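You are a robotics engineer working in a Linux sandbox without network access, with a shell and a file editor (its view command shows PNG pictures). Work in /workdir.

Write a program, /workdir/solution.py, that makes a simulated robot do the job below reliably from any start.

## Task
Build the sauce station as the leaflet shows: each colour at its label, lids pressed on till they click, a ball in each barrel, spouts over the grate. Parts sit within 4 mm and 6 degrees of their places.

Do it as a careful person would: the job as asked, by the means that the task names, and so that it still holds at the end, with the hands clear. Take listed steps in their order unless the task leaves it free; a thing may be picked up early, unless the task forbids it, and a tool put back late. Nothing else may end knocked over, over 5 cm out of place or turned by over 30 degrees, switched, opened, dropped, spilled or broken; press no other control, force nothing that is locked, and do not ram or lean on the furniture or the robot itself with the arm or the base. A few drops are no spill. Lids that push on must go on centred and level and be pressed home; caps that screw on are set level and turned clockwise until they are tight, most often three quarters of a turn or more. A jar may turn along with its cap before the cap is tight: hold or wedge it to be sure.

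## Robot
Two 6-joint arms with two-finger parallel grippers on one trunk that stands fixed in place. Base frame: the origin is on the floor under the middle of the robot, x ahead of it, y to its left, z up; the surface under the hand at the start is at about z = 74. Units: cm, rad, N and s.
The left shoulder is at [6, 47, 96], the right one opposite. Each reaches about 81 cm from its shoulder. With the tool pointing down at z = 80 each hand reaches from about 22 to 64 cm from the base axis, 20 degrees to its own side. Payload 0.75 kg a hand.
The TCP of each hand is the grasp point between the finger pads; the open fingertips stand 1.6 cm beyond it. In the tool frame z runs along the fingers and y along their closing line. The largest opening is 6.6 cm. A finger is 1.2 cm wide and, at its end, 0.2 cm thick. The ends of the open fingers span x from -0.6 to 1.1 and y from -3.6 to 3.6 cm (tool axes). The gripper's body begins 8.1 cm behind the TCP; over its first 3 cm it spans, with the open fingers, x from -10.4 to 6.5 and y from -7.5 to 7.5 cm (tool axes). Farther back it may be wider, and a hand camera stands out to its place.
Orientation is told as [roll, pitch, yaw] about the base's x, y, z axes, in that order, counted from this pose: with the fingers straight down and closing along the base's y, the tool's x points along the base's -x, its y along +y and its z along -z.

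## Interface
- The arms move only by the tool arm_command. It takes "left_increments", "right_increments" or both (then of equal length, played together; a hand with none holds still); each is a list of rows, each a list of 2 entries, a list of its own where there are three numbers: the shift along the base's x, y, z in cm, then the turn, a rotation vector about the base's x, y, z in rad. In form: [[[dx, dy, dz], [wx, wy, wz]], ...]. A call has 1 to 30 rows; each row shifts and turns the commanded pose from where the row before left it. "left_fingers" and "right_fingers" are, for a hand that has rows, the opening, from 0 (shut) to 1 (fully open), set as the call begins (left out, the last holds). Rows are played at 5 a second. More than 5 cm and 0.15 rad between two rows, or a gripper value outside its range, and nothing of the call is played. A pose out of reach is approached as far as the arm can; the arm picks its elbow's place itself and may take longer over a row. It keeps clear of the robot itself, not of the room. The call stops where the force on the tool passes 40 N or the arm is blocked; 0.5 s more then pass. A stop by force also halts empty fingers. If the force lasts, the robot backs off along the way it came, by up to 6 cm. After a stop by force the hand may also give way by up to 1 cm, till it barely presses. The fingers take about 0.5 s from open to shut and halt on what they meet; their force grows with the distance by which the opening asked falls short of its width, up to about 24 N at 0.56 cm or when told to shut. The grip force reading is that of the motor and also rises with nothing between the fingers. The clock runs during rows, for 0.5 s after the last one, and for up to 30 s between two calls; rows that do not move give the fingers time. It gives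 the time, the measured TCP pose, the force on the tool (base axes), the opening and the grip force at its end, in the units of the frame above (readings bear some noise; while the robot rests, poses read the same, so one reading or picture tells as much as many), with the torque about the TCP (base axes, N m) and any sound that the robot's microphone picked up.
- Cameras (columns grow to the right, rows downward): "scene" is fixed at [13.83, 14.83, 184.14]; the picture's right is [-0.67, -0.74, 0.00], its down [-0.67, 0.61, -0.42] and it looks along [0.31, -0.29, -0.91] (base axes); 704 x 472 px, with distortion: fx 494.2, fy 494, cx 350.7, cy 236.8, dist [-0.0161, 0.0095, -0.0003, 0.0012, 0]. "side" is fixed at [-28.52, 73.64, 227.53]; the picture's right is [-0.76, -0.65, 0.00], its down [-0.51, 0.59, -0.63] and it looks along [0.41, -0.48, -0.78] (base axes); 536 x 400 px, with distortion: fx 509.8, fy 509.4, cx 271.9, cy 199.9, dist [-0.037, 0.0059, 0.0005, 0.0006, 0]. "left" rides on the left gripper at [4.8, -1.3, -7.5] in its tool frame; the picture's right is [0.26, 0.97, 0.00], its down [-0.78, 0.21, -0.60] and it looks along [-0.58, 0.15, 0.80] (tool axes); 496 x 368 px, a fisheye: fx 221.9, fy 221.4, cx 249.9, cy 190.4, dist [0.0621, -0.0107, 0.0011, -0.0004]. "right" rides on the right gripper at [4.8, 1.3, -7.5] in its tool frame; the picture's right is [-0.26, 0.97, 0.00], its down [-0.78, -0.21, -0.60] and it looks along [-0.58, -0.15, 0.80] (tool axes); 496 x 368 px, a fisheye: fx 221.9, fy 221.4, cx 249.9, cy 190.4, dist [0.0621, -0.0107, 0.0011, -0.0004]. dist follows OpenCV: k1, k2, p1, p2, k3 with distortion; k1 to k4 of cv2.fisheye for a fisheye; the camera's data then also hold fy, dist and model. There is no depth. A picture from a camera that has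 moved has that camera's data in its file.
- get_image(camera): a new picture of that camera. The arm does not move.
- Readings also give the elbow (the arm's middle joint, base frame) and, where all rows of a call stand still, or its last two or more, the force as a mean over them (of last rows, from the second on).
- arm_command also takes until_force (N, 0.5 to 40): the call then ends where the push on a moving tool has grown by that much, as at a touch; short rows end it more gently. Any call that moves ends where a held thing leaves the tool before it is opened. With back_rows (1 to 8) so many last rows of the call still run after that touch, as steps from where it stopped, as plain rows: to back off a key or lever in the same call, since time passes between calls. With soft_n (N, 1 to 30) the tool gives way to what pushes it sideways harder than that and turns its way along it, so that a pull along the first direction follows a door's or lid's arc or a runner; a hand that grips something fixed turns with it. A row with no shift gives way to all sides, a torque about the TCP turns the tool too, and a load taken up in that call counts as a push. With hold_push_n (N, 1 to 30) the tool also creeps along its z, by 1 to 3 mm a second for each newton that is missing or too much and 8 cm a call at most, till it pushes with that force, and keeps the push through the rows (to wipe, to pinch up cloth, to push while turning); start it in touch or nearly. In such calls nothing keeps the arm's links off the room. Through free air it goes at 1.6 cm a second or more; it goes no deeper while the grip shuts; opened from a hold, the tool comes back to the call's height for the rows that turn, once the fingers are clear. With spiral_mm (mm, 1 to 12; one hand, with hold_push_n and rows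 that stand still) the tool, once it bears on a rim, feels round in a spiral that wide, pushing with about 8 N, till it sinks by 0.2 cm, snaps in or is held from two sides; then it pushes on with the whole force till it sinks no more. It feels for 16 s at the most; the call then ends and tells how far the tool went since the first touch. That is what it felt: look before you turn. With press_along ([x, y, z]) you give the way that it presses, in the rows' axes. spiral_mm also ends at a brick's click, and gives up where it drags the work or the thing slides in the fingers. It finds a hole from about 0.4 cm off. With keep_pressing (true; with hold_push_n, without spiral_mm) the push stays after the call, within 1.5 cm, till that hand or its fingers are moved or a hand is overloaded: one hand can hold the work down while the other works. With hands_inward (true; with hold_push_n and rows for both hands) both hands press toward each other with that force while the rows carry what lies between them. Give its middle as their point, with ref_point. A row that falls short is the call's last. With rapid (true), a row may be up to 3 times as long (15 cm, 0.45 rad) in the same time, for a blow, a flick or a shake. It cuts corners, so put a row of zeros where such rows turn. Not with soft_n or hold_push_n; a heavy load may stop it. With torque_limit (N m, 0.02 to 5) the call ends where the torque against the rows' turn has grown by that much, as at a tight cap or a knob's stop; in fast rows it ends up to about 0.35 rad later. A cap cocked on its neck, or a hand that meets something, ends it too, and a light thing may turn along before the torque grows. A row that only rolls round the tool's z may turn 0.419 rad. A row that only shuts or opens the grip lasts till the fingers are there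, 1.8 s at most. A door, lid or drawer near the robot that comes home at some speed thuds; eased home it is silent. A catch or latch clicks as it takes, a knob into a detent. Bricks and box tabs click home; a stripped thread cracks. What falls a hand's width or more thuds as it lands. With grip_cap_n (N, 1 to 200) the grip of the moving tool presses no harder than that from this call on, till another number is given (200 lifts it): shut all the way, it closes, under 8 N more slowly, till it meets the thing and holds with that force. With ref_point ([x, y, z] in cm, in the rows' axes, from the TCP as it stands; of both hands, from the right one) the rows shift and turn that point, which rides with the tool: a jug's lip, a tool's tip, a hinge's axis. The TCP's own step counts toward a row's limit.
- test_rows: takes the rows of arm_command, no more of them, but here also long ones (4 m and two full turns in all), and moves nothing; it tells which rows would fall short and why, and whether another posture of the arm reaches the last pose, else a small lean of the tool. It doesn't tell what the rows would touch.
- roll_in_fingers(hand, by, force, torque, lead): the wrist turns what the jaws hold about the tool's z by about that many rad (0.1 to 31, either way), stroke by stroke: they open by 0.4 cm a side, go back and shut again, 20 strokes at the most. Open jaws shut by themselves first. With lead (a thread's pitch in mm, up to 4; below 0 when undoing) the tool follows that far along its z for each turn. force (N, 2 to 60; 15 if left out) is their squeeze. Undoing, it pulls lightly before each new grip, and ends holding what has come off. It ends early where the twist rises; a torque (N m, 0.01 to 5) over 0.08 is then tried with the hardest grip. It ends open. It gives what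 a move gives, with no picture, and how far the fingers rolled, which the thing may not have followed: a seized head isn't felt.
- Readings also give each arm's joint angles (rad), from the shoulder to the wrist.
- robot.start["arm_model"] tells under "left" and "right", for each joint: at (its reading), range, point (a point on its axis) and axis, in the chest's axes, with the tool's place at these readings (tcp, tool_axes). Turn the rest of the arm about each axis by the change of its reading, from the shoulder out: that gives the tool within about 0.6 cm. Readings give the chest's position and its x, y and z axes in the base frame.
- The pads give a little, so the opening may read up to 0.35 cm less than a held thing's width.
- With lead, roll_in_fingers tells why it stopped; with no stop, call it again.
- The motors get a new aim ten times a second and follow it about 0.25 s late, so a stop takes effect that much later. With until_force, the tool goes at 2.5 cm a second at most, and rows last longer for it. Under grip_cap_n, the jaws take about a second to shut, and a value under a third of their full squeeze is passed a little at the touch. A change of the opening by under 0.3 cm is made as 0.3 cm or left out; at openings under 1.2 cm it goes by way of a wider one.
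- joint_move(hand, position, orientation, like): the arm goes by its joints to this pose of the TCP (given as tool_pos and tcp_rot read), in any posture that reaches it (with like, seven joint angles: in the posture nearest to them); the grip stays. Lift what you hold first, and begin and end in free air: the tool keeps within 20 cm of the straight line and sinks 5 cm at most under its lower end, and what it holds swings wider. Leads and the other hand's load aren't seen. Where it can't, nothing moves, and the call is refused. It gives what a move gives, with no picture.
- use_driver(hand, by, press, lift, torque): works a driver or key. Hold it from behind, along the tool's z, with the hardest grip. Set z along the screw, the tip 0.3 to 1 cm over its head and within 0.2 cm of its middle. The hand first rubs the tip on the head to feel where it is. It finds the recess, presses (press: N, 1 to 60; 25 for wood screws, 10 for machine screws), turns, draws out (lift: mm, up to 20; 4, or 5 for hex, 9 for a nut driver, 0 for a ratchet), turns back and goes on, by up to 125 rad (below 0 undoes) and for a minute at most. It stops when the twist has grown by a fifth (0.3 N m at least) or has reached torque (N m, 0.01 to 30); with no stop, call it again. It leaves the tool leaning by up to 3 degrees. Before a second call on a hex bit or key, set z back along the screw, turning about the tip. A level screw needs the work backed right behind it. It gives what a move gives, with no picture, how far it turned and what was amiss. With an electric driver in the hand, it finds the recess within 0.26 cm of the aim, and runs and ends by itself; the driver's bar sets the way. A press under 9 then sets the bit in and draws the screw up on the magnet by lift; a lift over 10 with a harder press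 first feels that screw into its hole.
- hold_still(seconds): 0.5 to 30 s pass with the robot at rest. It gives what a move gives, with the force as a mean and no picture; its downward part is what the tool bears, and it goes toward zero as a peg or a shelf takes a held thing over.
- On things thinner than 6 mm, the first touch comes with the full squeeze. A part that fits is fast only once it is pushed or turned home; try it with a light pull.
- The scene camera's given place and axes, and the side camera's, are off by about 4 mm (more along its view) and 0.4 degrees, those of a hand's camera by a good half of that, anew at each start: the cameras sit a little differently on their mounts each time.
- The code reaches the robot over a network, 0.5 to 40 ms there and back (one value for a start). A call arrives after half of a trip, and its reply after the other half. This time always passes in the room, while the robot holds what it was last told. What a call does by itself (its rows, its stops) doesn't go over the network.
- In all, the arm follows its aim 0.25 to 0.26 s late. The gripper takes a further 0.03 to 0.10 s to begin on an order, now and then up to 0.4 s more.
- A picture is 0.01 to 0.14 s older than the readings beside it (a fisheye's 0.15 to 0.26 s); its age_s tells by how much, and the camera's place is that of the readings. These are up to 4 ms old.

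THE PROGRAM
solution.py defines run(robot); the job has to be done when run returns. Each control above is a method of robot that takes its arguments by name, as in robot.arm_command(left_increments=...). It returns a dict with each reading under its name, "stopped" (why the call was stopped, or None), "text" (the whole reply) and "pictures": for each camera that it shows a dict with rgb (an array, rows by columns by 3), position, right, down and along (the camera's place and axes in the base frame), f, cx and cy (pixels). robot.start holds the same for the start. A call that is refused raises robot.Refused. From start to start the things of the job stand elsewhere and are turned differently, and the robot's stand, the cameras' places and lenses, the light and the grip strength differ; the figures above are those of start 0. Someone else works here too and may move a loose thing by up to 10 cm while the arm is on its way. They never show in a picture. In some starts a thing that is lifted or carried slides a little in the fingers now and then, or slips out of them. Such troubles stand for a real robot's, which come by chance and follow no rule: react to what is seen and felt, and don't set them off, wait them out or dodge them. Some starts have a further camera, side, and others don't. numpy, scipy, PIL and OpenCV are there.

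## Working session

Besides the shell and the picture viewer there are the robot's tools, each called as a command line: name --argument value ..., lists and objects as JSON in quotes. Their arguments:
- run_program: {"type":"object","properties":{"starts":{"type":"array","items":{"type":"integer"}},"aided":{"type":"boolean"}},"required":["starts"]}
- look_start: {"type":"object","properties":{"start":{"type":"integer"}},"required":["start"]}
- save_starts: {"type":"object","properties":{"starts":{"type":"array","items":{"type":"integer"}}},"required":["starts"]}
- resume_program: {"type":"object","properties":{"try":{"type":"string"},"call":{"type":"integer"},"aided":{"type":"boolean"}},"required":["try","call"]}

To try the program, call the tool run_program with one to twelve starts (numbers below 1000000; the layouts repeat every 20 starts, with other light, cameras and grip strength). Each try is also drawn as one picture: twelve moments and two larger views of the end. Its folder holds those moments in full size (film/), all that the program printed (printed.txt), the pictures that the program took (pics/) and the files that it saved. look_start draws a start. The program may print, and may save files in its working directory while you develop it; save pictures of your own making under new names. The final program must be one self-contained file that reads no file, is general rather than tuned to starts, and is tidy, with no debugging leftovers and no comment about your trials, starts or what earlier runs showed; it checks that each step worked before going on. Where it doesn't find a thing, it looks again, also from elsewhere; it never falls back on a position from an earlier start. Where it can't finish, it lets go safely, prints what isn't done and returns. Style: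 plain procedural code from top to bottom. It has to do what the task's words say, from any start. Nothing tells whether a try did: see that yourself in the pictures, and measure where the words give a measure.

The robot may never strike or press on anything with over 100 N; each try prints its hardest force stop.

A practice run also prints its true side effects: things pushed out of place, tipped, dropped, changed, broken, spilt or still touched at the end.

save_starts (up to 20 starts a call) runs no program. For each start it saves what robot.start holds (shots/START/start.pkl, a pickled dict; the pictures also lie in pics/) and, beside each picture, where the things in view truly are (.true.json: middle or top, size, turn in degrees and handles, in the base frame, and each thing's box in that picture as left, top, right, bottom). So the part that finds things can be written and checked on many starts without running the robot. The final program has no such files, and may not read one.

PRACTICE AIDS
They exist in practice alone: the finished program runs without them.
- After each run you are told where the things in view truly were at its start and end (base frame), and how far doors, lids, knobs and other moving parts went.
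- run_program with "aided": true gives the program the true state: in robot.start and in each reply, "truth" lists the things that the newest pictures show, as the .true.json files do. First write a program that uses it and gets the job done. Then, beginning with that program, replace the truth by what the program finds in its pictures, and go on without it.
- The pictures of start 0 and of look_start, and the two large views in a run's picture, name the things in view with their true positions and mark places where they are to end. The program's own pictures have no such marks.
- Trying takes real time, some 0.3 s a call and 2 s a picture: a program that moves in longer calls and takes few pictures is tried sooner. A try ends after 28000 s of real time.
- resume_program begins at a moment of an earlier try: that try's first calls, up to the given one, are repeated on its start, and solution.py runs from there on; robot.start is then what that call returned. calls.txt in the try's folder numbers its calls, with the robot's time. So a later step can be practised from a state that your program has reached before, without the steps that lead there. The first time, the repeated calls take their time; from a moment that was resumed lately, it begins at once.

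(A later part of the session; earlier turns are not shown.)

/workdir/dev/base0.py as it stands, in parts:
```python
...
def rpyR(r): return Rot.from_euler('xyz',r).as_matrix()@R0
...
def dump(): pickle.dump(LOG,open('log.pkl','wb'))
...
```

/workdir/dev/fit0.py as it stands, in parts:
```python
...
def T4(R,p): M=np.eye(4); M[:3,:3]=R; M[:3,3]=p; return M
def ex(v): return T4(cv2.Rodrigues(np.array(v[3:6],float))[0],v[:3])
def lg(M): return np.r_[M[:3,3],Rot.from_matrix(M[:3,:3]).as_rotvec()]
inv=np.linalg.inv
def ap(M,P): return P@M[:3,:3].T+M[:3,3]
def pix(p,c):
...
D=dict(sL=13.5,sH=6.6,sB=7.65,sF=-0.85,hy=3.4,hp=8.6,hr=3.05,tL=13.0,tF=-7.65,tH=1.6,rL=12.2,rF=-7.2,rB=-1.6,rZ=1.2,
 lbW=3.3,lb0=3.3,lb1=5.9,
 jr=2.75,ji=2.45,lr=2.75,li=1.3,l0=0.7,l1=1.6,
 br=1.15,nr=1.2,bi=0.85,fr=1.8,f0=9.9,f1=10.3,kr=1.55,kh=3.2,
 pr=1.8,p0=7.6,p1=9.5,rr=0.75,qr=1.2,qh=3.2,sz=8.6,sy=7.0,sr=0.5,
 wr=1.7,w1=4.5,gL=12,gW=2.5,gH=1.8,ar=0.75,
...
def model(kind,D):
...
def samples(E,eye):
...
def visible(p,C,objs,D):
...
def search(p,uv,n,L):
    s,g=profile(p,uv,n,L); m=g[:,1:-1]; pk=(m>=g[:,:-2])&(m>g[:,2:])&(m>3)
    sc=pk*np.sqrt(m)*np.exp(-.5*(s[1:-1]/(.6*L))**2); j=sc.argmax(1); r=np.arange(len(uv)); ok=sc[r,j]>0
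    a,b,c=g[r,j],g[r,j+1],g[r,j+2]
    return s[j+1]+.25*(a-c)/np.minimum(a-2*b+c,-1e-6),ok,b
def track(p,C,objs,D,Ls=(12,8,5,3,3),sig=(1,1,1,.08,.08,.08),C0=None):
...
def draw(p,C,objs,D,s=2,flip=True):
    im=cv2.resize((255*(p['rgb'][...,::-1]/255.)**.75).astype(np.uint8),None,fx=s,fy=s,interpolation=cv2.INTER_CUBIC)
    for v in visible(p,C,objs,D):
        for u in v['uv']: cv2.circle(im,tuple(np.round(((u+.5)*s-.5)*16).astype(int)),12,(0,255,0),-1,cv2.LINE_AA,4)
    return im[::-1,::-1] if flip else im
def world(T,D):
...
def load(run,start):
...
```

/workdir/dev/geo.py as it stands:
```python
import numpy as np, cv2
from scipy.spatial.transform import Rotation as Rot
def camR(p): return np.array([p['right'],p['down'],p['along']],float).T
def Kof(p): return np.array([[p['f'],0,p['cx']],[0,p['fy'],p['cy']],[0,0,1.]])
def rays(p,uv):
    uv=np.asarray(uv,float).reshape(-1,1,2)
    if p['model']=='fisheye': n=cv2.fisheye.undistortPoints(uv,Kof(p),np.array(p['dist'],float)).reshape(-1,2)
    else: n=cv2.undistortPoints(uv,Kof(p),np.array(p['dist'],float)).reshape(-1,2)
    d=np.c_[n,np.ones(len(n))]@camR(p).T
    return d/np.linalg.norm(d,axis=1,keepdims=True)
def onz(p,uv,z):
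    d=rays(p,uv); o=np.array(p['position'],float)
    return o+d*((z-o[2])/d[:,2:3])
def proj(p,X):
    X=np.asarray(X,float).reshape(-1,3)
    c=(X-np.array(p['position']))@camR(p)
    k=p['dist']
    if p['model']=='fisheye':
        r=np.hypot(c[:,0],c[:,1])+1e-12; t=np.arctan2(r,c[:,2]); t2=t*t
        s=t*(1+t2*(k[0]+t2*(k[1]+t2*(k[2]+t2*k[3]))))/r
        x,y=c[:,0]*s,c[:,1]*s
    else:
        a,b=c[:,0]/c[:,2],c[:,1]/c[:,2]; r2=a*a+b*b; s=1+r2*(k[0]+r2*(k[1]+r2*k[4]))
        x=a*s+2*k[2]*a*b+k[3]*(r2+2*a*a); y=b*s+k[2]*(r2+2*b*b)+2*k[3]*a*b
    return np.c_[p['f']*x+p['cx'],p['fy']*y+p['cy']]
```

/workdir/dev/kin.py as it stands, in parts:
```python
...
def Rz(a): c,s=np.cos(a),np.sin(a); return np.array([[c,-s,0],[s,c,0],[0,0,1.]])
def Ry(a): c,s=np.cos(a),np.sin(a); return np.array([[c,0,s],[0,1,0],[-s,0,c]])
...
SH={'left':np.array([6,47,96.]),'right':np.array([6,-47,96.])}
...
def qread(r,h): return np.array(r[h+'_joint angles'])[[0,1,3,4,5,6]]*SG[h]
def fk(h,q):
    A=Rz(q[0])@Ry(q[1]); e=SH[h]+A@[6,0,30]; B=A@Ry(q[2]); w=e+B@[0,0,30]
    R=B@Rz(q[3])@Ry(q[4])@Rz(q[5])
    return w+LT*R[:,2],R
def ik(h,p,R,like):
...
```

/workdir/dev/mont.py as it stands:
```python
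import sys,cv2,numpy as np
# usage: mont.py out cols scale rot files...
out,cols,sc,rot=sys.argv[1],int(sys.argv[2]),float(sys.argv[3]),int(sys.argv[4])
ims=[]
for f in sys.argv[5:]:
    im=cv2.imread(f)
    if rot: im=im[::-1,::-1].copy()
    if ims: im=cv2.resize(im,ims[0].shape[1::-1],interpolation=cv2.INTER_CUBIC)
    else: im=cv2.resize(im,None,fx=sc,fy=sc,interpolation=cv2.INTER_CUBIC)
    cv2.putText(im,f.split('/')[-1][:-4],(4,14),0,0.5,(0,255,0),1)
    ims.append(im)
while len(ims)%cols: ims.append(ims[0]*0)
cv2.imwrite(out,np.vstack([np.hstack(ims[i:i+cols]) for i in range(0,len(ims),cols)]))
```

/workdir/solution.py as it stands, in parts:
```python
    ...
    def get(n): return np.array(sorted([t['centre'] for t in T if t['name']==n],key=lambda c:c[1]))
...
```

View /workdir/tmp/a.png

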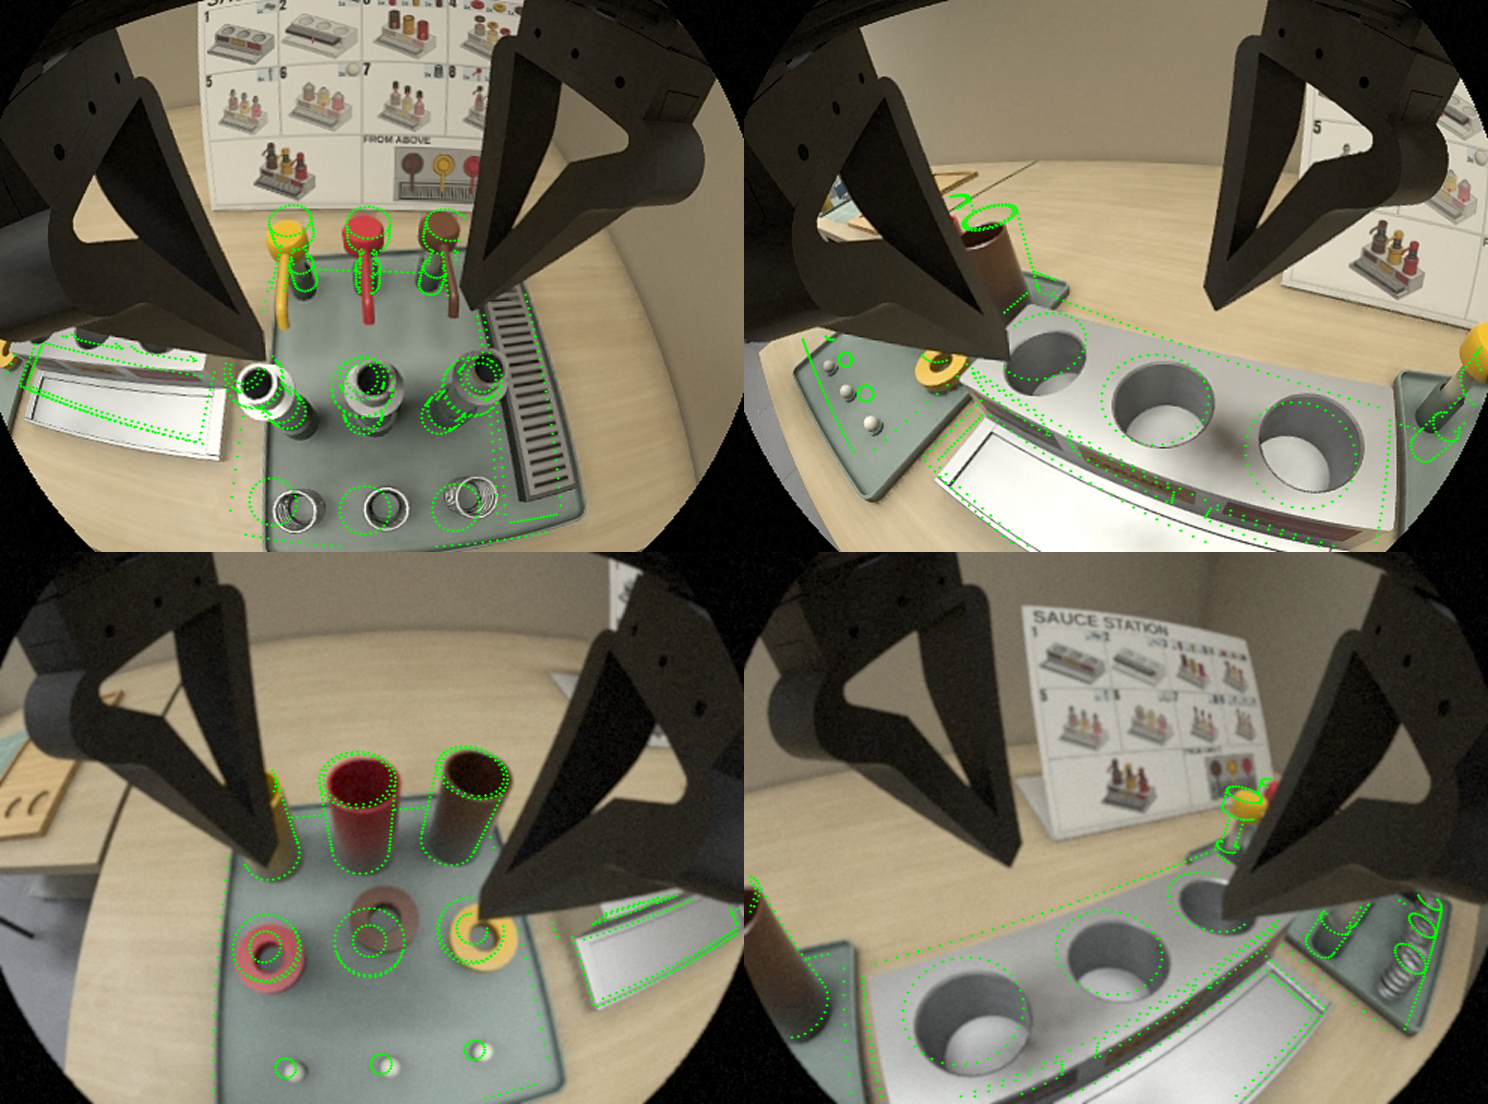

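View /workdir/tmp/b.png

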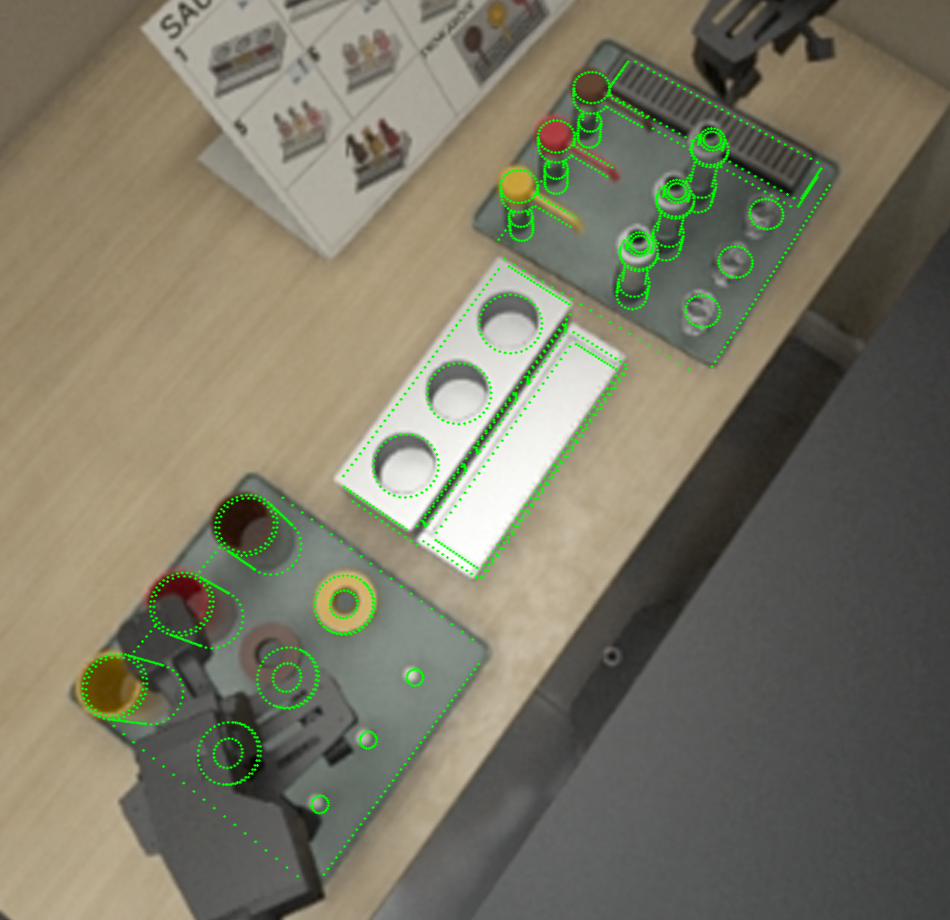

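```bash
cd /workdir; cat > dev/ba.py <<'E'
import sys;sys.path.insert(0,'dev')
from fit0 import *
np.set_printoptions(precision=2,suppress=True,linewidth=220)
def ba(sets,D,L,free,verbose=True):
    # sets: list of (Ps,O); p['C'] current
    names=[k for k in free]; nd=len(names); off=nd; 
    for Ps,O in sets:
        for o in O: o['o']=off; off+=6; o.setdefault('T0',o['T'].copy())
        for p in Ps: p['o']=off; off+=6
    H=np.zeros((off,off)); b=np.zeros(off); cnt=np.zeros(nd)
    kinds={o['kind'] for Ps,O in sets for o in O}
    M0={k:model(k,D)[0] for k in kinds}; MD={k:[] for k in kinds}
    for j,nm in enumerate(names):
        D2=dict(D); D2[nm]+=1e-3
        for k in kinds:
            E=model(k,D2)[0]
            if E!=M0[k]: MD[k].append((j,E))
    for Ps,O in sets:
        for p in Ps:
            C=p['C']; inl=tot=0
            if not p.get('bad'):
              for v in visible(p,C,O,D):
                o=O[v['k']]; d,ok,g=search(p,v['uv'],v['n'],L); n=v['n']; r=-d; M=inv(C)@o['T']
                f=lambda M,P:((pix(p,ap(M,P))-v['uv'])*n).sum(1)
                J=[f(inv(ex(e*1e-4))@M,v['P'])/1e-4 for e in np.eye(6)]+[f(M@ex(e*1e-4),v['P'])/1e-4 for e in np.eye(6)]
                ix=list(range(p['o'],p['o']+6))+list(range(o['o'],o['o']+6)); eye=inv(M)[:3,3]
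                for j,E in MD[o['kind']]: J.append(f(M,samples(E,eye)[0][v['idx']])/1e-3); ix.append(j)
                J=np.array(J).T; sc=max(.5,L*.25); w=ok/(1+(r/sc)**2)**2/sc**2/4
                H[np.ix_(ix,ix)]+=J.T@(w[:,None]*J); b[ix]+=J.T@(w*r); inl+=(ok&(abs(d)<1)).sum(); tot+=len(d)
            p['inl']=inl/max(tot,1)
            i=slice(p['o'],p['o']+6); Pi=np.diag(1/np.array([1,1,1,.08,.08,.08])**2); H[i,i]+=Pi; b[i]+=Pi@lg(inv(p['C0'])@C)
        for o in O:
            s={'lid':[1,1,.001,1e-4,1e-4,1e-4],'grate':[1,1,.001,1e-4,1e-4,.05],'station':[.03,.03,.001,1e-4,1e-4,.006],'plunger':[.1,.1,.03,.03,.03,.03],'qsock':[.2,.2,.001,1e-4,1e-4,1e-4],'ltray':[.02,.02,.001,1e-4,1e-4,.005],'rtray':[.02,.02,.001,1e-4,1e-4,.005],'ball':[.03,.03,.03,1e-4,1e-4,1e-4]}.get(o['kind'],[.03,.03,.001,1e-4,1e-4,1e-4])
            i=slice(o['o'],o['o']+6); Pi=np.diag(1/np.array(s)**2); H[i,i]+=Pi; b[i]+=Pi@lg(inv(o['T0'])@o['T'])
    H[np.arange(nd),np.arange(nd)]+=4
    x=-np.linalg.solve(H,b)
    for j,nm in enumerate(names): D[nm]+=x[j]
    for Ps,O in sets:
        for o in O: o['T']=o['T']@ex(x[o['o']:o['o']+6])
        for p in Ps: p['C']=p['C']@ex(x[p['o']:p['o']+6])
def multi(p,O,D,n,rng,C=None):
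    best=None
    for k in range(n):
        C1=(p['C0'] if C is None else C)@ex(rng.normal(size=6)*[.3,.3,.3,.04,.04,.04]*(k>0))
        C1,s,m=track(p,C1,O,D,C0=p['C0'],Ls=(14,10,7,5,3))
        if best is None or s>best[0]: best=(s,C1)
    p['C']=best[1]; p['inl']=best[0]
if __name__=='__main__':
    rng=np.random.default_rng(0); sets=[]
    D.update(Lx0=-13.3,Lx1=13.7,Ly0=-4.5,Ly1=22.5,Rx0=-9.5,Rx1=17,Ry0=-11.5,Ry1=16.3,gx=13.3,p0=7.4,p1=9.3,sz=8.4)
    for s in(1,0):
        Ps,T=load('004',s); O=world(T,D)
        if s==1: O[-3]['T'][:2,3]+=[1.9,-.7]
        for p in Ps: multi(p,O,D,3,rng)
        sets.append((Ps,O))
    free=[k for k in D if k not in('gx','gy','ly','lp','w1')]
    for L in(8,8,6,6,5,4): ba(sets,D,L,free)
    pickle.dump((sets,D),open('tmp/ba.pkl','wb'))
    print({k:round(float(v),2) for k,v in D.items()})
    for Ps,O in sets: print(np.array([p['inl'] for p in Ps]))
E
time OMP_NUM_THREADS=1 python3 dev/ba.py
```

```text
{'sL': 13.5, 'sH': 6.56, 'sB': 7.63, 'sF': -1.07, 'hy': 3.12, 'hp': 8.55, 'hr': 2.92, 'tL': 13.45, 'tF': -7.59, 'tH': 1.47, 'rL': 12.29, 'rF': -7.37, 'rB': -1.76, 'rZ': 1.35, 'lbW': 3.47, 'lb0': 3.43, 'lb1': 6.04, 'jr': 2.62, 'ji': 2.37, 'lr': 2.84, 'li': 1.23, 'l0': 0.69, 'l1': 1.62, 'br': 1.19, 'nr': 1.17, 'bi': 0.84, 'fr': 1.78, 'f0': 9.92, 'f1': 10.23, 'kr': 1.67, 'kh': 3.34, 'pr': 1.7, 'p0': 7.4, 'p1': 9.29, 'rr': 0.8, 'qr': 1.27, 'qh': 3.3, 'sz': 8.36, 'sy': 7.0, 'sr': 0.43, 'wr': 1.57, 'w1': 4.5, 'gL': 12.08, 'gW': 2.52, 'gH': 1.73, 'ar': 0.64, 'Lx0': -13.44, 'Lx1': 13.55, 'Ly0': -4.71, 'Ly1': 22.08, 'Lz': 0.92, 'Rx0': -9.59, 'Rx1': 16.99, 'Ry0': -11.78, 'Ry1': 16.12, 'Rz': 0.95, 'gx': 13.3, 'gy': 2.6, 'ly': 9.5, 'lp': 8.4}
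[0.72 0.37 0.31 0.38 0.34 0.26 0.45 0.49 0.33 0.52 0.32 0.39 0.34 0.29 0.27 0.31 0.37 0.8  0.26 0.27 0.28 0.29 0.68 0.75 0.68 0.72 0.64 0.68 0.73 0.67 0.75 0.72 0.55 0.69 0.7  0.68 0.84 0.85 0.85 0.86 0.7 ]
[0.74 0.71 0.74 0.62 0.68 0.48 0.44 0.67 0.3  0.38 0.59 0.44 0.72 0.79 0.68 0.42 0.64 0.76 0.87 0.87 0.7  0.78 0.73 0.74 0.62 0.68 0.72 0.71 0.71 0.73 0.58 0.73 0.61 0.77 0.71 0.64 0.64 0.69]
real	1m29.564s
user	1m28.629s
sys	0m0.958s
```

```bash
cd /workdir; cat > tmp/t2.py <<'E'
import sys;sys.path.insert(0,'dev')
from ba import *
sets,D=pickle.load(open('tmp/ba.pkl','rb')); rng=np.random.default_rng(1)
for Ps,O in sets:
    for rep in range(2):
      for p in Ps:
        if p['inl']<0.62:
            good=[q for q in Ps if q['cam']==p['cam'] and q['inl']>.65]
            good.sort(key=lambda q:np.linalg.norm(lg(inv(q['C0'])@p['C0'])*[1,1,1,20,20,20]))
            best=(p['inl'],p['C'])
            multi(p,O,D,5,rng,p['C0']@inv(good[0]['C0'])@good[0]['C'])
            if best[0]>p['inl']: p['inl'],p['C']=best
    for p in Ps: p['bad']=p['inl']<.5
free=[k for k in D if k not in('gx','gy','ly','lp','w1')]
for L in(5,4,4,3,3,3): ba(sets,D,L,free)
pickle.dump((sets,D),open('tmp/ba2.pkl','wb'))
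print({k:round(float(v),2) for k,v in D.items()})
for Ps,O in sets:
    for p in Ps:
        if p['cam']=='scene': continue
        h=p['cam']; Tt=T4(rpyR(p['r'][h+'_tcp_rot']),p['r'][h+'_tool_pos']); e=lg(inv(Tt)@p['C']@inv(p['C0'])@Tt)
        print(p['i'],h[0],'%.2f'%p['inl'],np.round(qread(p['r'],h)*57.3).astype(int),e[:3],np.round(e[3:]*57.3,1))
E
time OMP_NUM_THREADS=1 python3 tmp/t2.py
```

```text
{'sL': 13.5, 'sH': 6.56, 'sB': 7.6, 'sF': -1.12, 'hy': 3.09, 'hp': 8.58, 'hr': 2.94, 'tL': 13.45, 'tF': -7.61, 'tH': 1.58, 'rL': 12.27, 'rF': -7.35, 'rB': -1.8, 'rZ': 1.45, 'lbW': 3.48, 'lb0': 3.48, 'lb1': 6.02, 'jr': 2.62, 'ji': 2.37, 'lr': 2.85, 'li': 1.23, 'l0': 0.65, 'l1': 1.61, 'br': 1.2, 'nr': 1.19, 'bi': 0.85, 'fr': 1.8, 'f0': 9.83, 'f1': 10.2, 'kr': 1.68, 'kh': 3.43, 'pr': 1.71, 'p0': 7.46, 'p1': 9.31, 'rr': 0.78, 'qr': 1.27, 'qh': 3.44, 'sz': 8.4, 'sy': 7.0, 'sr': 0.43, 'wr': 1.5, 'w1': 4.5, 'gL': 12.05, 'gW': 2.59, 'gH': 1.85, 'ar': 0.62, 'Lx0': -13.36, 'Lx1': 13.44, 'Ly0': -4.8, 'Ly1': 21.91, 'Lz': 1.06, 'Rx0': -9.51, 'Rx1': 17.08, 'Ry0': -11.8, 'Ry1': 15.95, 'Rz': 1.03, 'gx': 13.3, 'gy': 2.6, 'ly': 9.5, 'lp': 8.4}
1 r 0.81 [ 24   7 100   0  74   5] [ 0.01  0.43 -0.32] [-1.4 -1.1  5.1]
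2 r 0.82 [ 25   3 122  -3  38   7] [-0.05  0.27 -0.43] [-0.8 -1.   5.8]
3 r 0.74 [21 19 95  0 57  1] [-0.15  0.17 -0.37] [-1.3 -0.8  5.2]
4 r 0.73 [ 30  16 108 -34  43  73] [ 0.38  0.14 -0.39] [-1.3  0.6  5.8]
5 r 0.72 [ 39  61  37 -29 103 126] [ 0.46 -0.37 -0.16] [-0.1  1.7  4.5]
6 r 0.75 [ 48  41  78 -21  85 140] [ 0.61 -0.32 -0.22] [0.7 1.6 4.8]
7 r 0.82 [ 46   2 154 -87  20 125] [ 0.61  0.29 -0.46] [-0.4  1.   6.1]
8 r 0.74 [  34   -1  150 -102   20  127] [ 0.46  0.12 -0.44] [-0.4  1.2  5.9]
9 r 0.63 [  1  21 114   3  35  -4] [-0.08  0.15 -0.66] [ 0.3 -1.3  5.7]
10 r 0.58 [ -1   3 145  21  16 -34] [ 0.02 -0.25 -0.36] [0.  0.8 6.2]
11 r 0.77 [ -3   9 115   0  58 -76] [-0.08 -0.05 -0.33] [ 0.8 -1.5  5.4]
12 r 0.86 [48 32 74  1 56 -1] [-0.14  0.36 -0.35] [-0.8 -1.4  5.4]
13 r 0.91 [ 41  28 102  12  19 -17] [-0.19 -0.04 -0.39] [ 0.3 -1.5  5.8]
14 r 0.92 [48 34 91 -3 12  2] [-0.18 -0.02 -0.41] [ 0.  -1.5  5.7]
15 r 0.00 [ 61  34  95 -37  37  76] [ 0.  0. -0.] [0. 0. 0.]
16 r 0.82 [48 32 68  1 81 45] [ 0.25  0.52 -0.24] [-1.8  0.1  4.9]
17 r 0.84 [ 39  33  73  19  68 -70] [-0.33 -0.07 -0.08] [ 1.4 -1.9  4.6]
18 r 0.94 [  47   28   92  -10   29 -176] [ 0.33 -0.23 -0.42] [0.2 1.2 6.3]
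19 r 0.96 [  48   28   92  -12   29 -176] [ 0.37 -0.23 -0.38] [0.3 1.4 6. ]
20 r 0.94 [  48   28   93  -14   28 -176] [ 0.35 -0.22 -0.39] [0.2 1.3 6.2]
21 r 0.95 [  49   28   94  -17   27 -175] [ 0.36 -0.23 -0.39] [0.2 1.3 5.9]
22 l 0.78 [-30  15  92   0  74 -10] [-0.13  0.34 -0.13] [-1.   0.1  0.1]
23 l 0.76 [-37  16 127   6  29 -23] [-0.07  0.27 -0.1 ] [-0.8 -0.1  0.4]
24 l 0.74 [ -43   15  143  126   16 -147] [-0.11  0.11 -0.23] [-0.4 -0.2  0.4]
25 l 0.85 [-36  20 124  38  17 -60] [-0.11  0.24 -0.11] [-0.6 -0.4  0.7]
26 l 0.74 [-29  16 119  21  14 -27] [-0.14  0.18 -0.05] [-0.3  0.4  0.6]
27 l 0.67 [-25  23  92   2  45  -6] [-0.15  0.32 -0.06] [-0.5  0.1  0.5]
28 l 0.76 [-18  13 106 -17  49  52] [-0.05  0.16 -0.12] [-0.4  0.6  0.2]
29 l 0.79 [-39  22  89  10  67 -72] [-0.18  0.27 -0.13] [-0.7 -1.1  0.3]
30 l 0.78 [-53  39  63   4  55 -10] [-0.2   0.37 -0.05] [-0.7  0.3  0.3]
31 l 0.80 [-48  37  87   4  25  -6] [-0.05  0.23 -0.03] [-0.5  0.2  0.6]
32 l 0.75 [-53  43  75  17  21 -22] [-0.02  0.22  0.02] [-0.4 -0.2  0.7]
33 l 0.81 [-66  46  75  38  41 -71] [-0.29  0.35 -0.02] [-0.3 -0.5  1. ]
34 l 0.78 [-56  38  59   0  86 -55] [-0.16  0.32  0.02] [-1.  -1.2 -0. ]
35 l 0.71 [-44  41  59 -22  68  63] [-0.11  0.25 -0.17] [ 0.3  1.1 -0.5]
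36 l 0.91 [-52  39  74   8  36 175] [-0.22  0.2  -0.01] [ 0.5 -0.4  0.7]
37 l 0.92 [-52  39  75   9  36 175] [-0.21  0.19  0.03] [ 0.4 -0.5  0.4]
38 l 0.92 [-52  38  75  10  35 175] [-0.2   0.18 -0.02] [ 0.4 -0.4  0.5]
39 l 0.92 [-52  38  76  11  35 175] [-0.21  0.21 -0.02] [ 0.5 -0.5  0.5]
1 r 0.76 [14 10 96  0 75 -6] [-0.12 -0.03  0.15] [-1.1  1.3  2.4]
2 r 0.79 [ 13   5 119   4  39 -10] [-0.15 -0.04  0.21] [-0.7  1.4  2.5]
3 r 0.73 [ 12  23  89   2  59 -10] [-0.11  0.05  0.15] [-0.5  1.2  2.3]
4 r 0.73 [ 20  18 106 -31  38  61] [-0.39 -0.41  0.41] [1.3 0.8 2.5]
5 r 0.74 [ 32  63  38 -30  99 120] [-0.71 -0.04  0.28] [ 1.3 -0.5  2. ]
6 r 0.00 [ 39  40  80 -23  83 135] [ 0.  0. -0.] [-0. -0.  0.]
7 r 0.72 [  25    2  154 -109   12  131] [-1.02 -0.57  0.27] [ 1.4 -1.3  2.6]
8 r 0.76 [  16    0  148 -130   12  141] [-1.11 -0.56  0.45] [ 1.2 -1.4  2.7]
9 r 0.66 [ -7  27 104   3  40 -10] [-0.19 -0.2  -0.08] [-0.6  1.6  2.5]
10 r 0.64 [-13  10 136  25  20 -47] [-0.67  0.29  0.55] [-1.2  0.7  2.6]
11 r 0.55 [-12  16 105   0  61 -82] [-0.43  0.27 -0.15] [-1.2  0.7  2.3]
12 r 0.83 [39 36 67  3 59 -8] [ 0.04 -0.16  0.1 ] [-0.6  1.1  2.5]
13 r 0.89 [ 32  32  94  21  24 -32] [ 0.02 -0.08  0.24] [-0.7  0.8  2.5]
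14 r 0.77 [ 39  37  85  18  16 -23] [ 0.15 -0.24  0.11] [-0.3  0.7  2.5]
15 r 0.80 [ 51  35  93 -35  34  66] [-0.43 -0.68  0.51] [1.5 0.5 2.6]
16 r 0.73 [40 36 58  1 86 39] [-0.43 -0.24  0.15] [0.5 1.7 2.1]
17 r 0.81 [ 31  39  61  19  75 -75] [0.02 0.37 0.04] [-0.9 -0.5  1.7]
18 r 0.90 [  38   34   81    0   39 -175] [-0.52  0.59  0.3 ] [ 0.1 -1.6  2.9]
19 r 0.90 [  38   34   81   -1   39 -175] [-0.5   0.59  0.28] [ 0.1 -1.6  2.5]
20 r 0.91 [  39   33   81   -3   39 -175] [-0.53  0.67  0.33] [ 0.1 -1.6  2.6]
21 r 0.91 [  39   33   82   -3   38 -175] [-0.54  0.62  0.31] [-0.  -1.6  2.4]
22 l 0.78 [-30  30  68   0  82 -10] [-0.37 -0.06  0.18] [-1.  -0.1  1.4]
23 l 0.83 [-36  27 109   4  37 -19] [-0.27 -0.25  0.23] [-0.6 -0.5  2. ]
24 l 0.72 [ -40   24  127   99   12 -116] [-0.35 -0.37  0.42] [ 0.6 -0.9  2.1]
25 l 0.85 [-35  30 106  25  24 -46] [-0.29 -0.38  0.19] [-0.1 -0.5  2.1]
26 l 0.74 [-31  29  99  17  22 -25] [-0.3  -0.37  0.22] [-0.  -0.5  2.2]
27 l 0.69 [-27  38  67   3  56  -8] [-0.41 -0.15  0.25] [-0.6 -0.1  1.9]
28 l 0.73 [-22  27  86 -15  55  45] [-0.32 -0.14  0.22] [-0.7  0.8  1.7]
29 l 0.77 [-39  39  60   9  78 -70] [-0.21 -0.16  0.16] [-0.1 -1.1  1.4]
30 l 0.90 [-46  49  59   1  38  -2] [-0.29 -0.29  0.22] [-0.3 -0.3  2. ]
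31 l 0.84 [-51  63  35   7  39  -9] [-0.29 -0.29  0.24] [-0.1 -0.5  2.1]
32 l 0.84 [-62  63  39  28  55 -54] [-0.33 -0.24  0.14] [ 0.1 -0.8  1.8]
33 l 0.91 [ -49   59   38    3   52 -175] [-0.18  0.13  0.22] [0.8 0.2 1.7]
34 l 0.74 [-49  53  46   2  54 -95] [-0.11 -0.1   0.26] [ 0.4 -0.6  1.7]
35 l 0.73 [-49  53  46   2  54  -5] [-0.23 -0.14  0.16] [-0.1 -1.   1.7]
36 l 0.73 [-49  53  46   3  54  85] [-0.35  0.16  0.11] [0.8 0.2 1.5]
real	1m29.755s
user	1m28.526s
sys	0m1.175s
```

```bash
cd /workdir; cat > tmp/t3.py <<'E'
import sys;sys.path.insert(0,'dev')
from ba import *
from scipy.optimize import least_squares
sets,D=pickle.load(open('tmp/ba2.pkl','rb'))
def axes(h,q):
    A=Rz(q[0])@Ry(q[1]); e=SH[h]+A@[6,0,30]; B=A@Ry(q[2]); w=e+B@[0,0,30]; B4=B@Rz(q[3]); R=B4@Ry(q[4])@Rz(q[5])
    return [(SH[h],np.array([0,0,1.])),(SH[h],A[:,1]),(e,A[:,1]),(w,B[:,2]),(w,B4[:,1]),(w,R[:,2])],e,w,R
def grav(h,q):
    ax,e,w,R=axes(h,q); ms=[(1,.8,(SH[h]+e)/2+0),(2,.75,e+(w-e)*.6),(5,.9,w+R@[-.8,0,8.5])]
    return np.array([sum(m*np.cross((c-o)/100,[0,0,-9.81])@a for k,m,c in ms if k>=j) for j,(o,a) in enumerate(ax)])
for Ps,O in sets:
  for h in('right','left'):
    G=[p for p in Ps if p['cam']==h and p['inl']>.66]
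    for p in G:
        Tt=T4(rpyR(p['r'][h+'_tcp_rot']),p['r'][h+'_tool_pos']); p['M']=inv(Tt)@p['C0']; p['q']=qread(p['r'],h); q=ik(h,Tt[:3,3],Tt[:3,:3],p['q']); p['q']=q; p['g']=grav(h,q)
    M=ex(np.mean([lg(p['M']) for p in G],0))
    for mode in(0,1,2):
        def res(x,raw=False):
            out=[]
            for p in G:
                q=p['q']+x[:6]+(mode>0)*x[12:18]*p['g']+(mode>1)*x[18:24]*np.tanh(p['g']/.05)
                P,R=fk(h,q); e=lg(inv(T4(R,P))@p['C']@inv(M@ex(x[6:12]))); out.append(e)
            if raw: return np.array(out)
            return np.r_[(np.array(out)/[.06,.06,.06,.004,.004,.004]).ravel(),x[:6]/.05,x[6:9]/.25,x[9:12]/.005,x[12:18]/[1,.005,.005,.03,.03,.03],x[18:24]/.02]
        x=least_squares(res,np.zeros(24),loss='soft_l1').x; r=res(x,1)
        print(h,mode,'rms',np.sqrt((r**2).mean(0))*[10,10,10,57.3,57.3,57.3],'off',x[:6]*57.3,'cam',x[6:9],x[9:12]*57.3,'\n     comp',x[12:18]*57.3,'play',x[18:]*57.3)
print(lg(M),M)
E
time OMP_NUM_THREADS=1 python3 tmp/t3.py; cat > tmp/t1.py <<'E'
import sys;sys.path.insert(0,'dev')
from fit0 import *
sets,D=pickle.load(open('tmp/ba2.pkl','rb')); Ps,O=sets[0]
ims=[draw(Ps[i],Ps[i]['C'],O,D,2) for i in(5,8,13,26)]
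cv2.imwrite('tmp/a.png',np.vstack([np.hstack(ims[:2]),np.hstack(ims[2:])])[100:])
E
python3 tmp/t1.py
```

```text
right 0 rms [0.88 1.25 0.92 0.34 0.3  0.27] off [-0.11 -0.37  0.58  1.25 -1.24  4.65] cam [-0.03  0.08 -0.28] [-0.08  0.    0.05] 
     comp [0. 0. 0. 0. 0. 0.] play [0. 0. 0. 0. 0. 0.]
right 1 rms [0.82 1.04 0.58 0.37 0.26 0.26] off [-0.1  -1.09  0.52  1.22 -1.35  4.65] cam [-0.02  0.06 -0.22] [-0.   -0.01  0.04] 
     comp [-0.    0.07  0.07  0.39 -0.22  0.29] play [0. 0. 0. 0. 0. 0.]
right 2 rms [0.75 1.08 0.59 0.36 0.27 0.23] off [-0.11 -0.95  0.43  1.2  -1.34  4.61] cam [-0.02  0.05 -0.21] [ 0.   -0.02  0.04] 
     comp [ 0.    0.07  0.08 -0.1  -0.07  0.06] play [ 0.   -0.15  0.07  0.13 -0.06  0.55]
left 0 rms [0.7  0.5  0.7  0.21 0.25 0.21] off [-0.13  0.2  -0.09  0.83  0.17 -0.28] cam [ 0.17  0.24 -0.02] [-0.15  0.06  0.03] 
     comp [0. 0. 0. 0. 0. 0.] play [0. 0. 0. 0. 0. 0.]
left 1 rms [0.6  0.48 0.64 0.2  0.27 0.17] off [-0.15 -0.15  0.29  0.85  0.2  -0.34] cam [0.16 0.23 0.  ] [-0.11  0.07  0.03] 
     comp [-0.    0.04 -0.11 -1.04  0.07  0.08] play [0. 0. 0. 0. 0. 0.]
left 2 rms [0.6  0.47 0.65 0.2  0.27 0.16] off [-0.15 -0.12  0.23  0.87  0.18 -0.33] cam [ 0.17  0.23 -0.  ] [-0.12  0.07  0.03] 
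     comp [-0.    0.04 -0.1  -1.32 -0.03  0.03] play [-0.   -0.02  0.04  0.06  0.05  0.25]
right 0 rms [0.67 0.81 1.1  0.2  0.22 0.16] off [-0.53  0.67 -0.92  0.67  1.57  1.53] cam [0.2  0.14 0.17] [-0.13  0.04  0.02] 
     comp [0. 0. 0. 0. 0. 0.] play [0. 0. 0. 0. 0. 0.]
right 1 rms [0.52 0.78 1.01 0.21 0.17 0.16] off [-0.54  1.27 -1.06  0.67  1.66  1.53] cam [0.19 0.18 0.09] [-0.14  0.05  0.03] 
     comp [-0.   -0.05 -0.01 -0.63  0.09 -0.05] play [0. 0. 0. 0. 0. 0.]
right 2 rms [0.54 0.78 1.01 0.21 0.16 0.16] off [-0.54  1.1  -0.93  0.68  1.66  1.53] cam [0.19 0.18 0.09] [-0.14  0.05  0.03] 
     comp [-0.   -0.05 -0.01 -0.8   0.01 -0.04] play [ 0.    0.17 -0.14  0.05  0.03 -0.42]
left 0 rms [0.46 0.58 0.64 0.26 0.31 0.11] off [-0.38  0.16 -0.2   1.01  0.    0.81] cam [-0.08  0.07  0.28] [-0.11 -0.17 -0.09] 
     comp [0. 0. 0. 0. 0. 0.] play [0. 0. 0. 0. 0. 0.]
left 1 rms [0.48 0.55 0.64 0.28 0.3  0.1 ] off [-0.38  0.37 -0.4   1.    0.01  0.8 ] cam [-0.08  0.1   0.23] [-0.08 -0.16 -0.09] 
     comp [-0.   -0.02  0.05 -0.4  -0.35 -0.14] play [0. 0. 0. 0. 0. 0.]
left 2 rms [0.5  0.54 0.63 0.29 0.29 0.08] off [-0.37  0.35 -0.37  0.94  0.01  0.8 ] cam [-0.07  0.1   0.22] [-0.07 -0.16 -0.09] 
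     comp [-0.   -0.02  0.04  0.09 -0.49 -0.01] play [-0.    0.06 -0.06 -0.15  0.07 -0.03]
[ 4.8  -1.26 -7.42 -0.54 -0.42  1.26] [[ 0.26 -0.78 -0.58  4.8 ]
 [ 0.97  0.21  0.15 -1.26]
 [ 0.   -0.6   0.8  -7.42]
 [ 0.    0.    0.    1.  ]]
real	0m14.917s
user	0m14.520s
sys	0m0.311s
```

View /workdir/tmp/a.png

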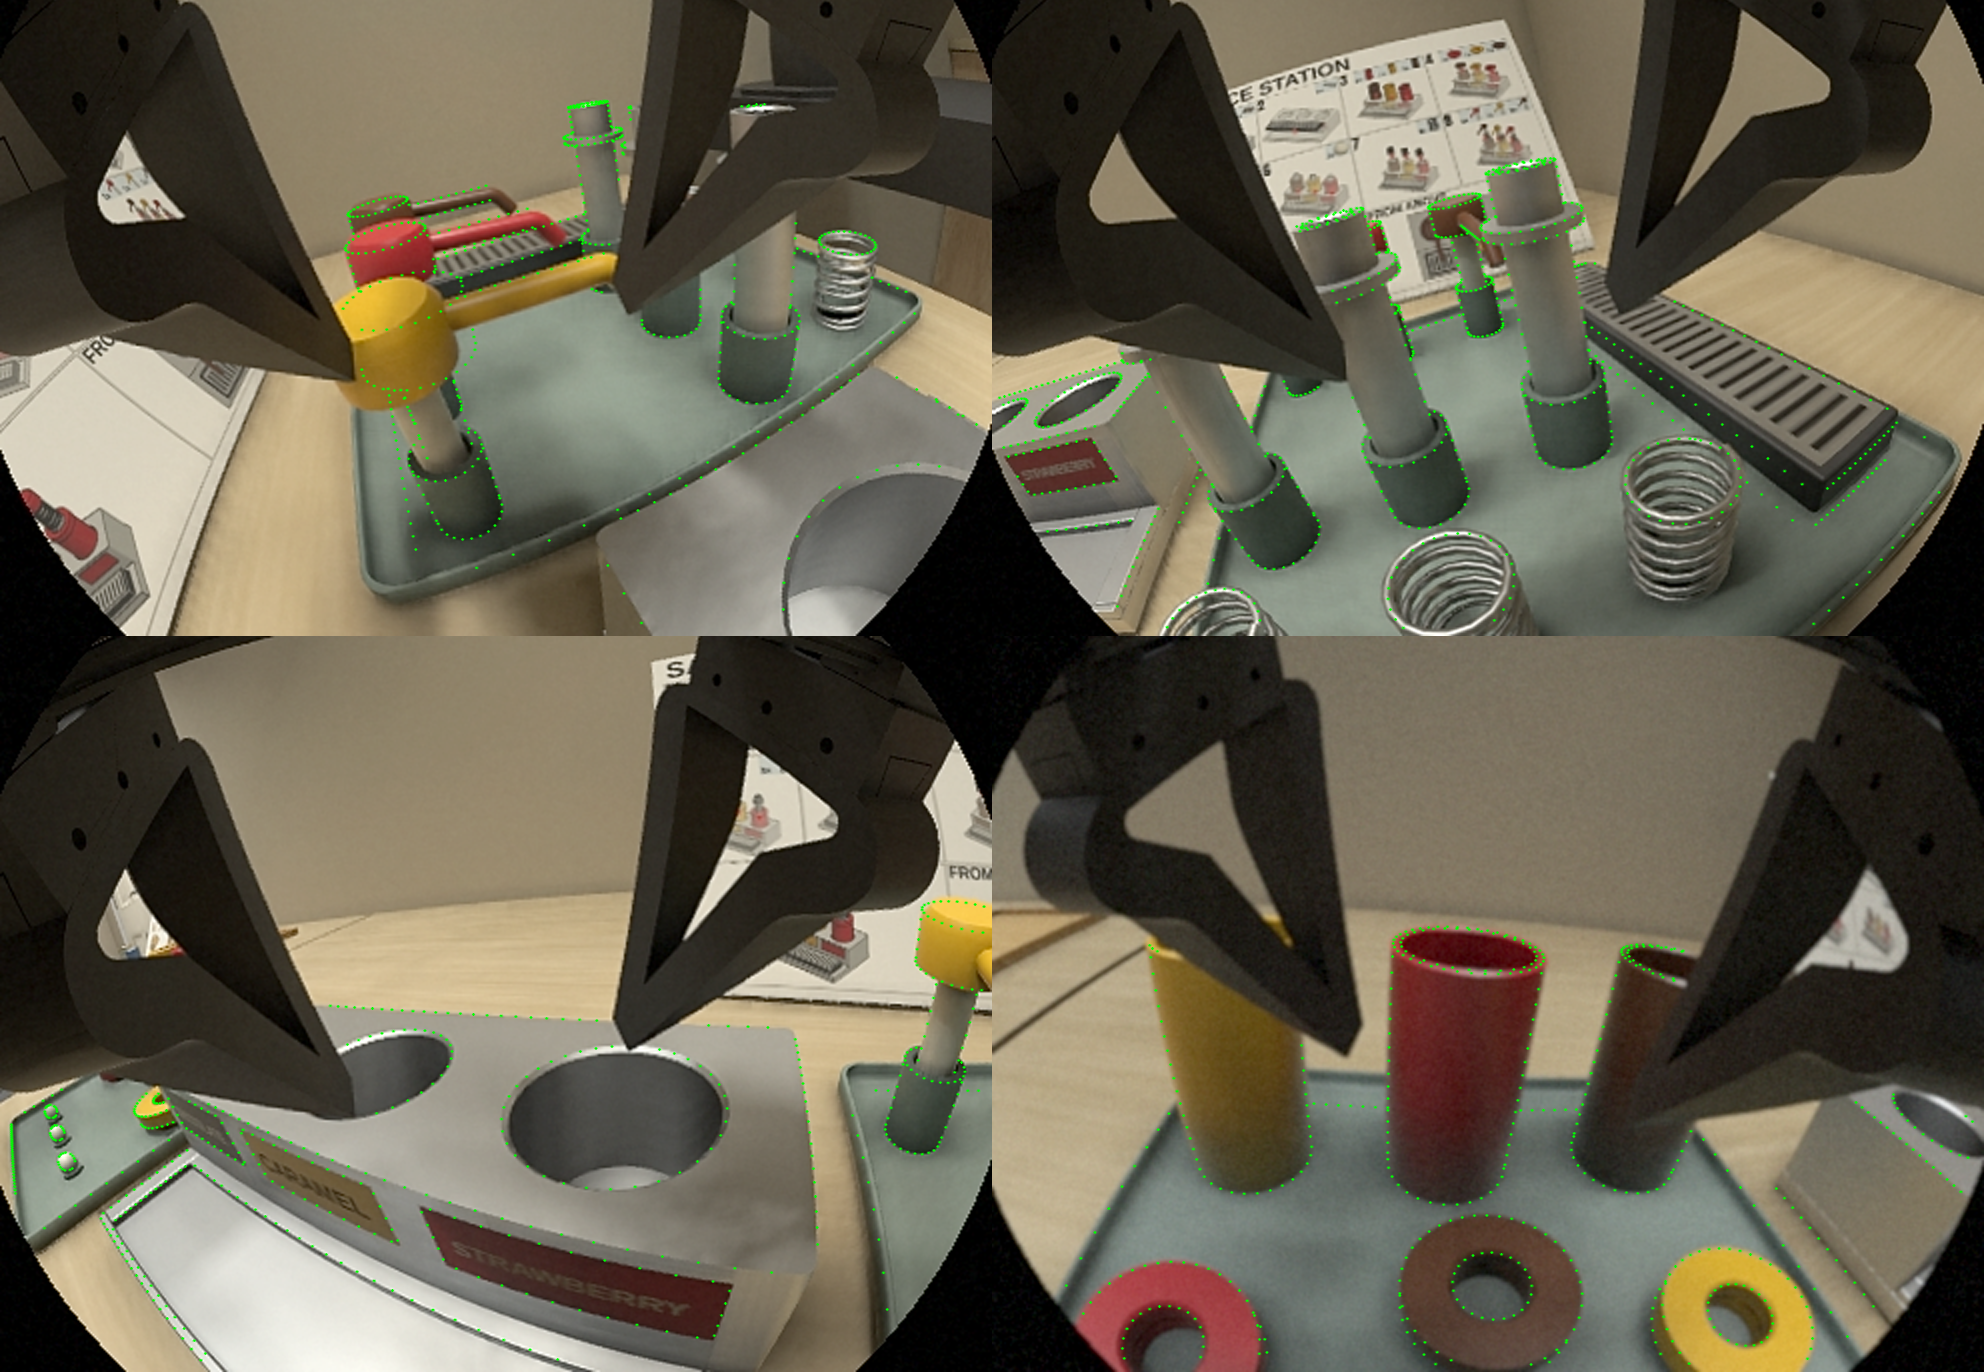

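```bash
cd /workdir
cat > tmp/t4.py <<'E'
import sys;sys.path.insert(0,'dev')
from fit0 import *
np.set_printoptions(precision=1,suppress=True,linewidth=220)
def jac(h,q):
    p,R=fk(h,q); J=[]
    for e in np.eye(6):
        p2,R2=fk(h,q+1e-5*e); J.append(np.r_[(p2-p)/100,Rot.from_matrix(R2@R.T).as_rotvec()]/1e-5)
    return np.array(J).T
out=[]
for s in(0,1):
    Dd=pickle.load(open(f'runs/003_start{s}/fr.pkl','rb'))[:42]
    E=[];TA=[]
    for h,qc,r in Dd:
        q=ik(h,np.array(r[h+'_tool_pos']),rpyR(r[h+'_tcp_rot']),qc); E.append((q-qc)*1e3); TA.append(jac(h,q).T@np.r_[r[h+'_force'],r[h+'_moment']])
    E=np.array(E);TA=np.array(TA); out.append(E)
    print('corr e,tau',np.round([np.corrcoef(E[:,j],TA[:,j])[0,1]*100 for j in range(6)]),'slope Nm/rad',[round(np.polyfit(E[:,j],TA[:,j],1)[0]*1e3,1) for j in range(6)],'tau range x10',TA.min(0)*10,TA.max(0)*10)
    X=np.array([jac('right',Dd[0][1])@((e-E.mean(0))*[1,0,1,1,1,1]) for e in E]); print('cart std mm,mrad',X.std(0))
print('between runs',[round(np.corrcoef(out[0][:,j],out[1][:,j])[0,1],2) for j in range(6)])
print(np.c_[E[12:30],TA[12:30]*10,X[12:30]])
E
python3 tmp/t4.py
```

```text
corr e,tau [39. 65. 68. 36. -1. 19.] slope Nm/rad [np.float64(53.9), np.float64(59.8), np.float64(236.3), np.float64(8.5), np.float64(-3.7), np.float64(1.2)] tau range x10 [ -8.9 -18.9 -25.2  -2.2 -24.8  -0.8] [ 6.6 29.2 36.8  2.4 24.8  0.6]
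cart std mm,mrad [1.3 1.5 2.  5.2 3.6 4.4]
corr e,tau [73. 77. 69. 69. 56. 92.] slope Nm/rad [np.float64(124.2), np.float64(131.9), np.float64(270.4), np.float64(36.5), np.float64(134.3), np.float64(14.8)] tau range x10 [-26.8 -22.3 -25.5 -11.1 -27.4  -7.5] [23.7 76.2 92.3  1.3 45.2  0.8]
cart std mm,mrad [ 2.2  2.8  3.5 14.5  5.3  9.1]
between runs [np.float64(0.68), np.float64(0.97), np.float64(0.71), np.float64(0.21), np.float64(0.59), np.float64(0.59)]
[[-11.3  35.9  34.2  -7.2  -8.2 -55.7 -15.7  76.2  82.4 -11.1  35.5  -7.5   3.7  -7.3  -3.6 -39.4 -14.1  27.3]
 [  0.4 -14.4  23.2   8.2 -29.4  -4.8   2.4 -19.9 -17.1   0.9  -7.6   0.2   0.2   3.3   3.5  17.7  -4.8   0.1]
 [ -1.2 -11.4  23.7   7.5 -23.5  -9.1   2.4  -8.8   1.3   0.7   3.2  -0.1   0.3   1.7   2.6  10.6  -2.6   1.5]
 [ -1.4 -10.1  22.4   7.7 -21.5  -9.4   3.6  -7.4   0.9   1.2   2.4   0.2   0.3   1.6   2.9  10.1  -2.    1.5]
 [ -3.3 -10.2  24.4  -2.  -24.7  -2.4   3.6 -22.3 -21.8   1.3  -8.7   0.3   2.4  -0.2   2.6   7.5  -7.1  -5.9]
 [ -1.9 -13.6  25.1  -2.  -21.   -2.7  -1.5 -16.7 -13.2  -1.3  -3.3  -0.4   1.3  -0.1   1.8   4.   -4.1  -4.4]
 [ -2.4 -14.6  36.    0.  -26.7  -4.1  -5.7   5.4  19.6  -2.1  12.8  -0.4   0.7  -0.6  -2.1   1.1   0.4  -3.5]
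 [ -0.8 -15.   27.1   7.8 -21.4 -10.3   0.2 -11.6  -6.5  -0.4  -1.4  -0.1  -0.5   1.3   0.9   6.3   1.    2.8]
 [ -1.9 -16.   34.9   5.  -22.5 -12.   -3.4  -4.5   7.8  -0.4   8.9   0.2  -0.4  -0.2  -2.2  -1.3   3.    3.1]
 [  2.2 -11.4  28.3   4.7 -24.2   1.1  -3.5  -5.7   5.3  -0.7   5.6   0.   -1.3   2.5   0.8  10.6   2.3  -3.1]
 [  1.9 -11.   29.1   4.9 -25.3   0.8  -2.4  -3.8   7.1   0.1   6.3   0.7  -1.2   2.5   0.6  10.7   2.   -3.1]
 [ -3.  -11.5  24.    7.9 -23.1  -3.2   0.6  -9.2  -0.3   0.7   1.9   0.4   1.    0.9   2.4  13.1   0.6  -4.9]
 [  0.9  -9.9  22.8   5.9 -18.2  -0.8  -0.7 -16.9 -18.7  -0.   -7.7   0.3  -0.9   1.9   2.3  10.1   2.7  -3.3]
 [ -2.9  -2.4  29.4   6.9 -18.6   0.9  -7.3  11.4  25.5  -1.   15.7   0.6   0.   -0.3  -0.4   7.1   8.4  -8.3]
 [ -1.5  -2.8  29.5  -1.8 -19.8  -2.1  -4.1  17.   34.2  -0.1  20.4   0.1   0.5  -0.5  -0.2   0.5   0.2  -4.7]
 [ -3.1  -0.7  30.6   3.  -22.9  -0.3  -2.2  11.8  15.1   0.4   7.    0.7   0.9  -0.4  -0.3   6.1   3.   -7.5]
 [  0.8  -9.3  35.5   1.6 -18.2  -4.4   2.9  17.6  37.5   0.4  23.7  -0.6  -1.7   0.1  -3.   -3.6   7.   -0.5]
 [  1.2  -9.7  35.7  -0.  -20.   -3.   -0.5   1.7  20.3  -0.4  15.5  -0.3  -1.6   0.2  -2.8  -3.    5.3  -1.1]]
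```

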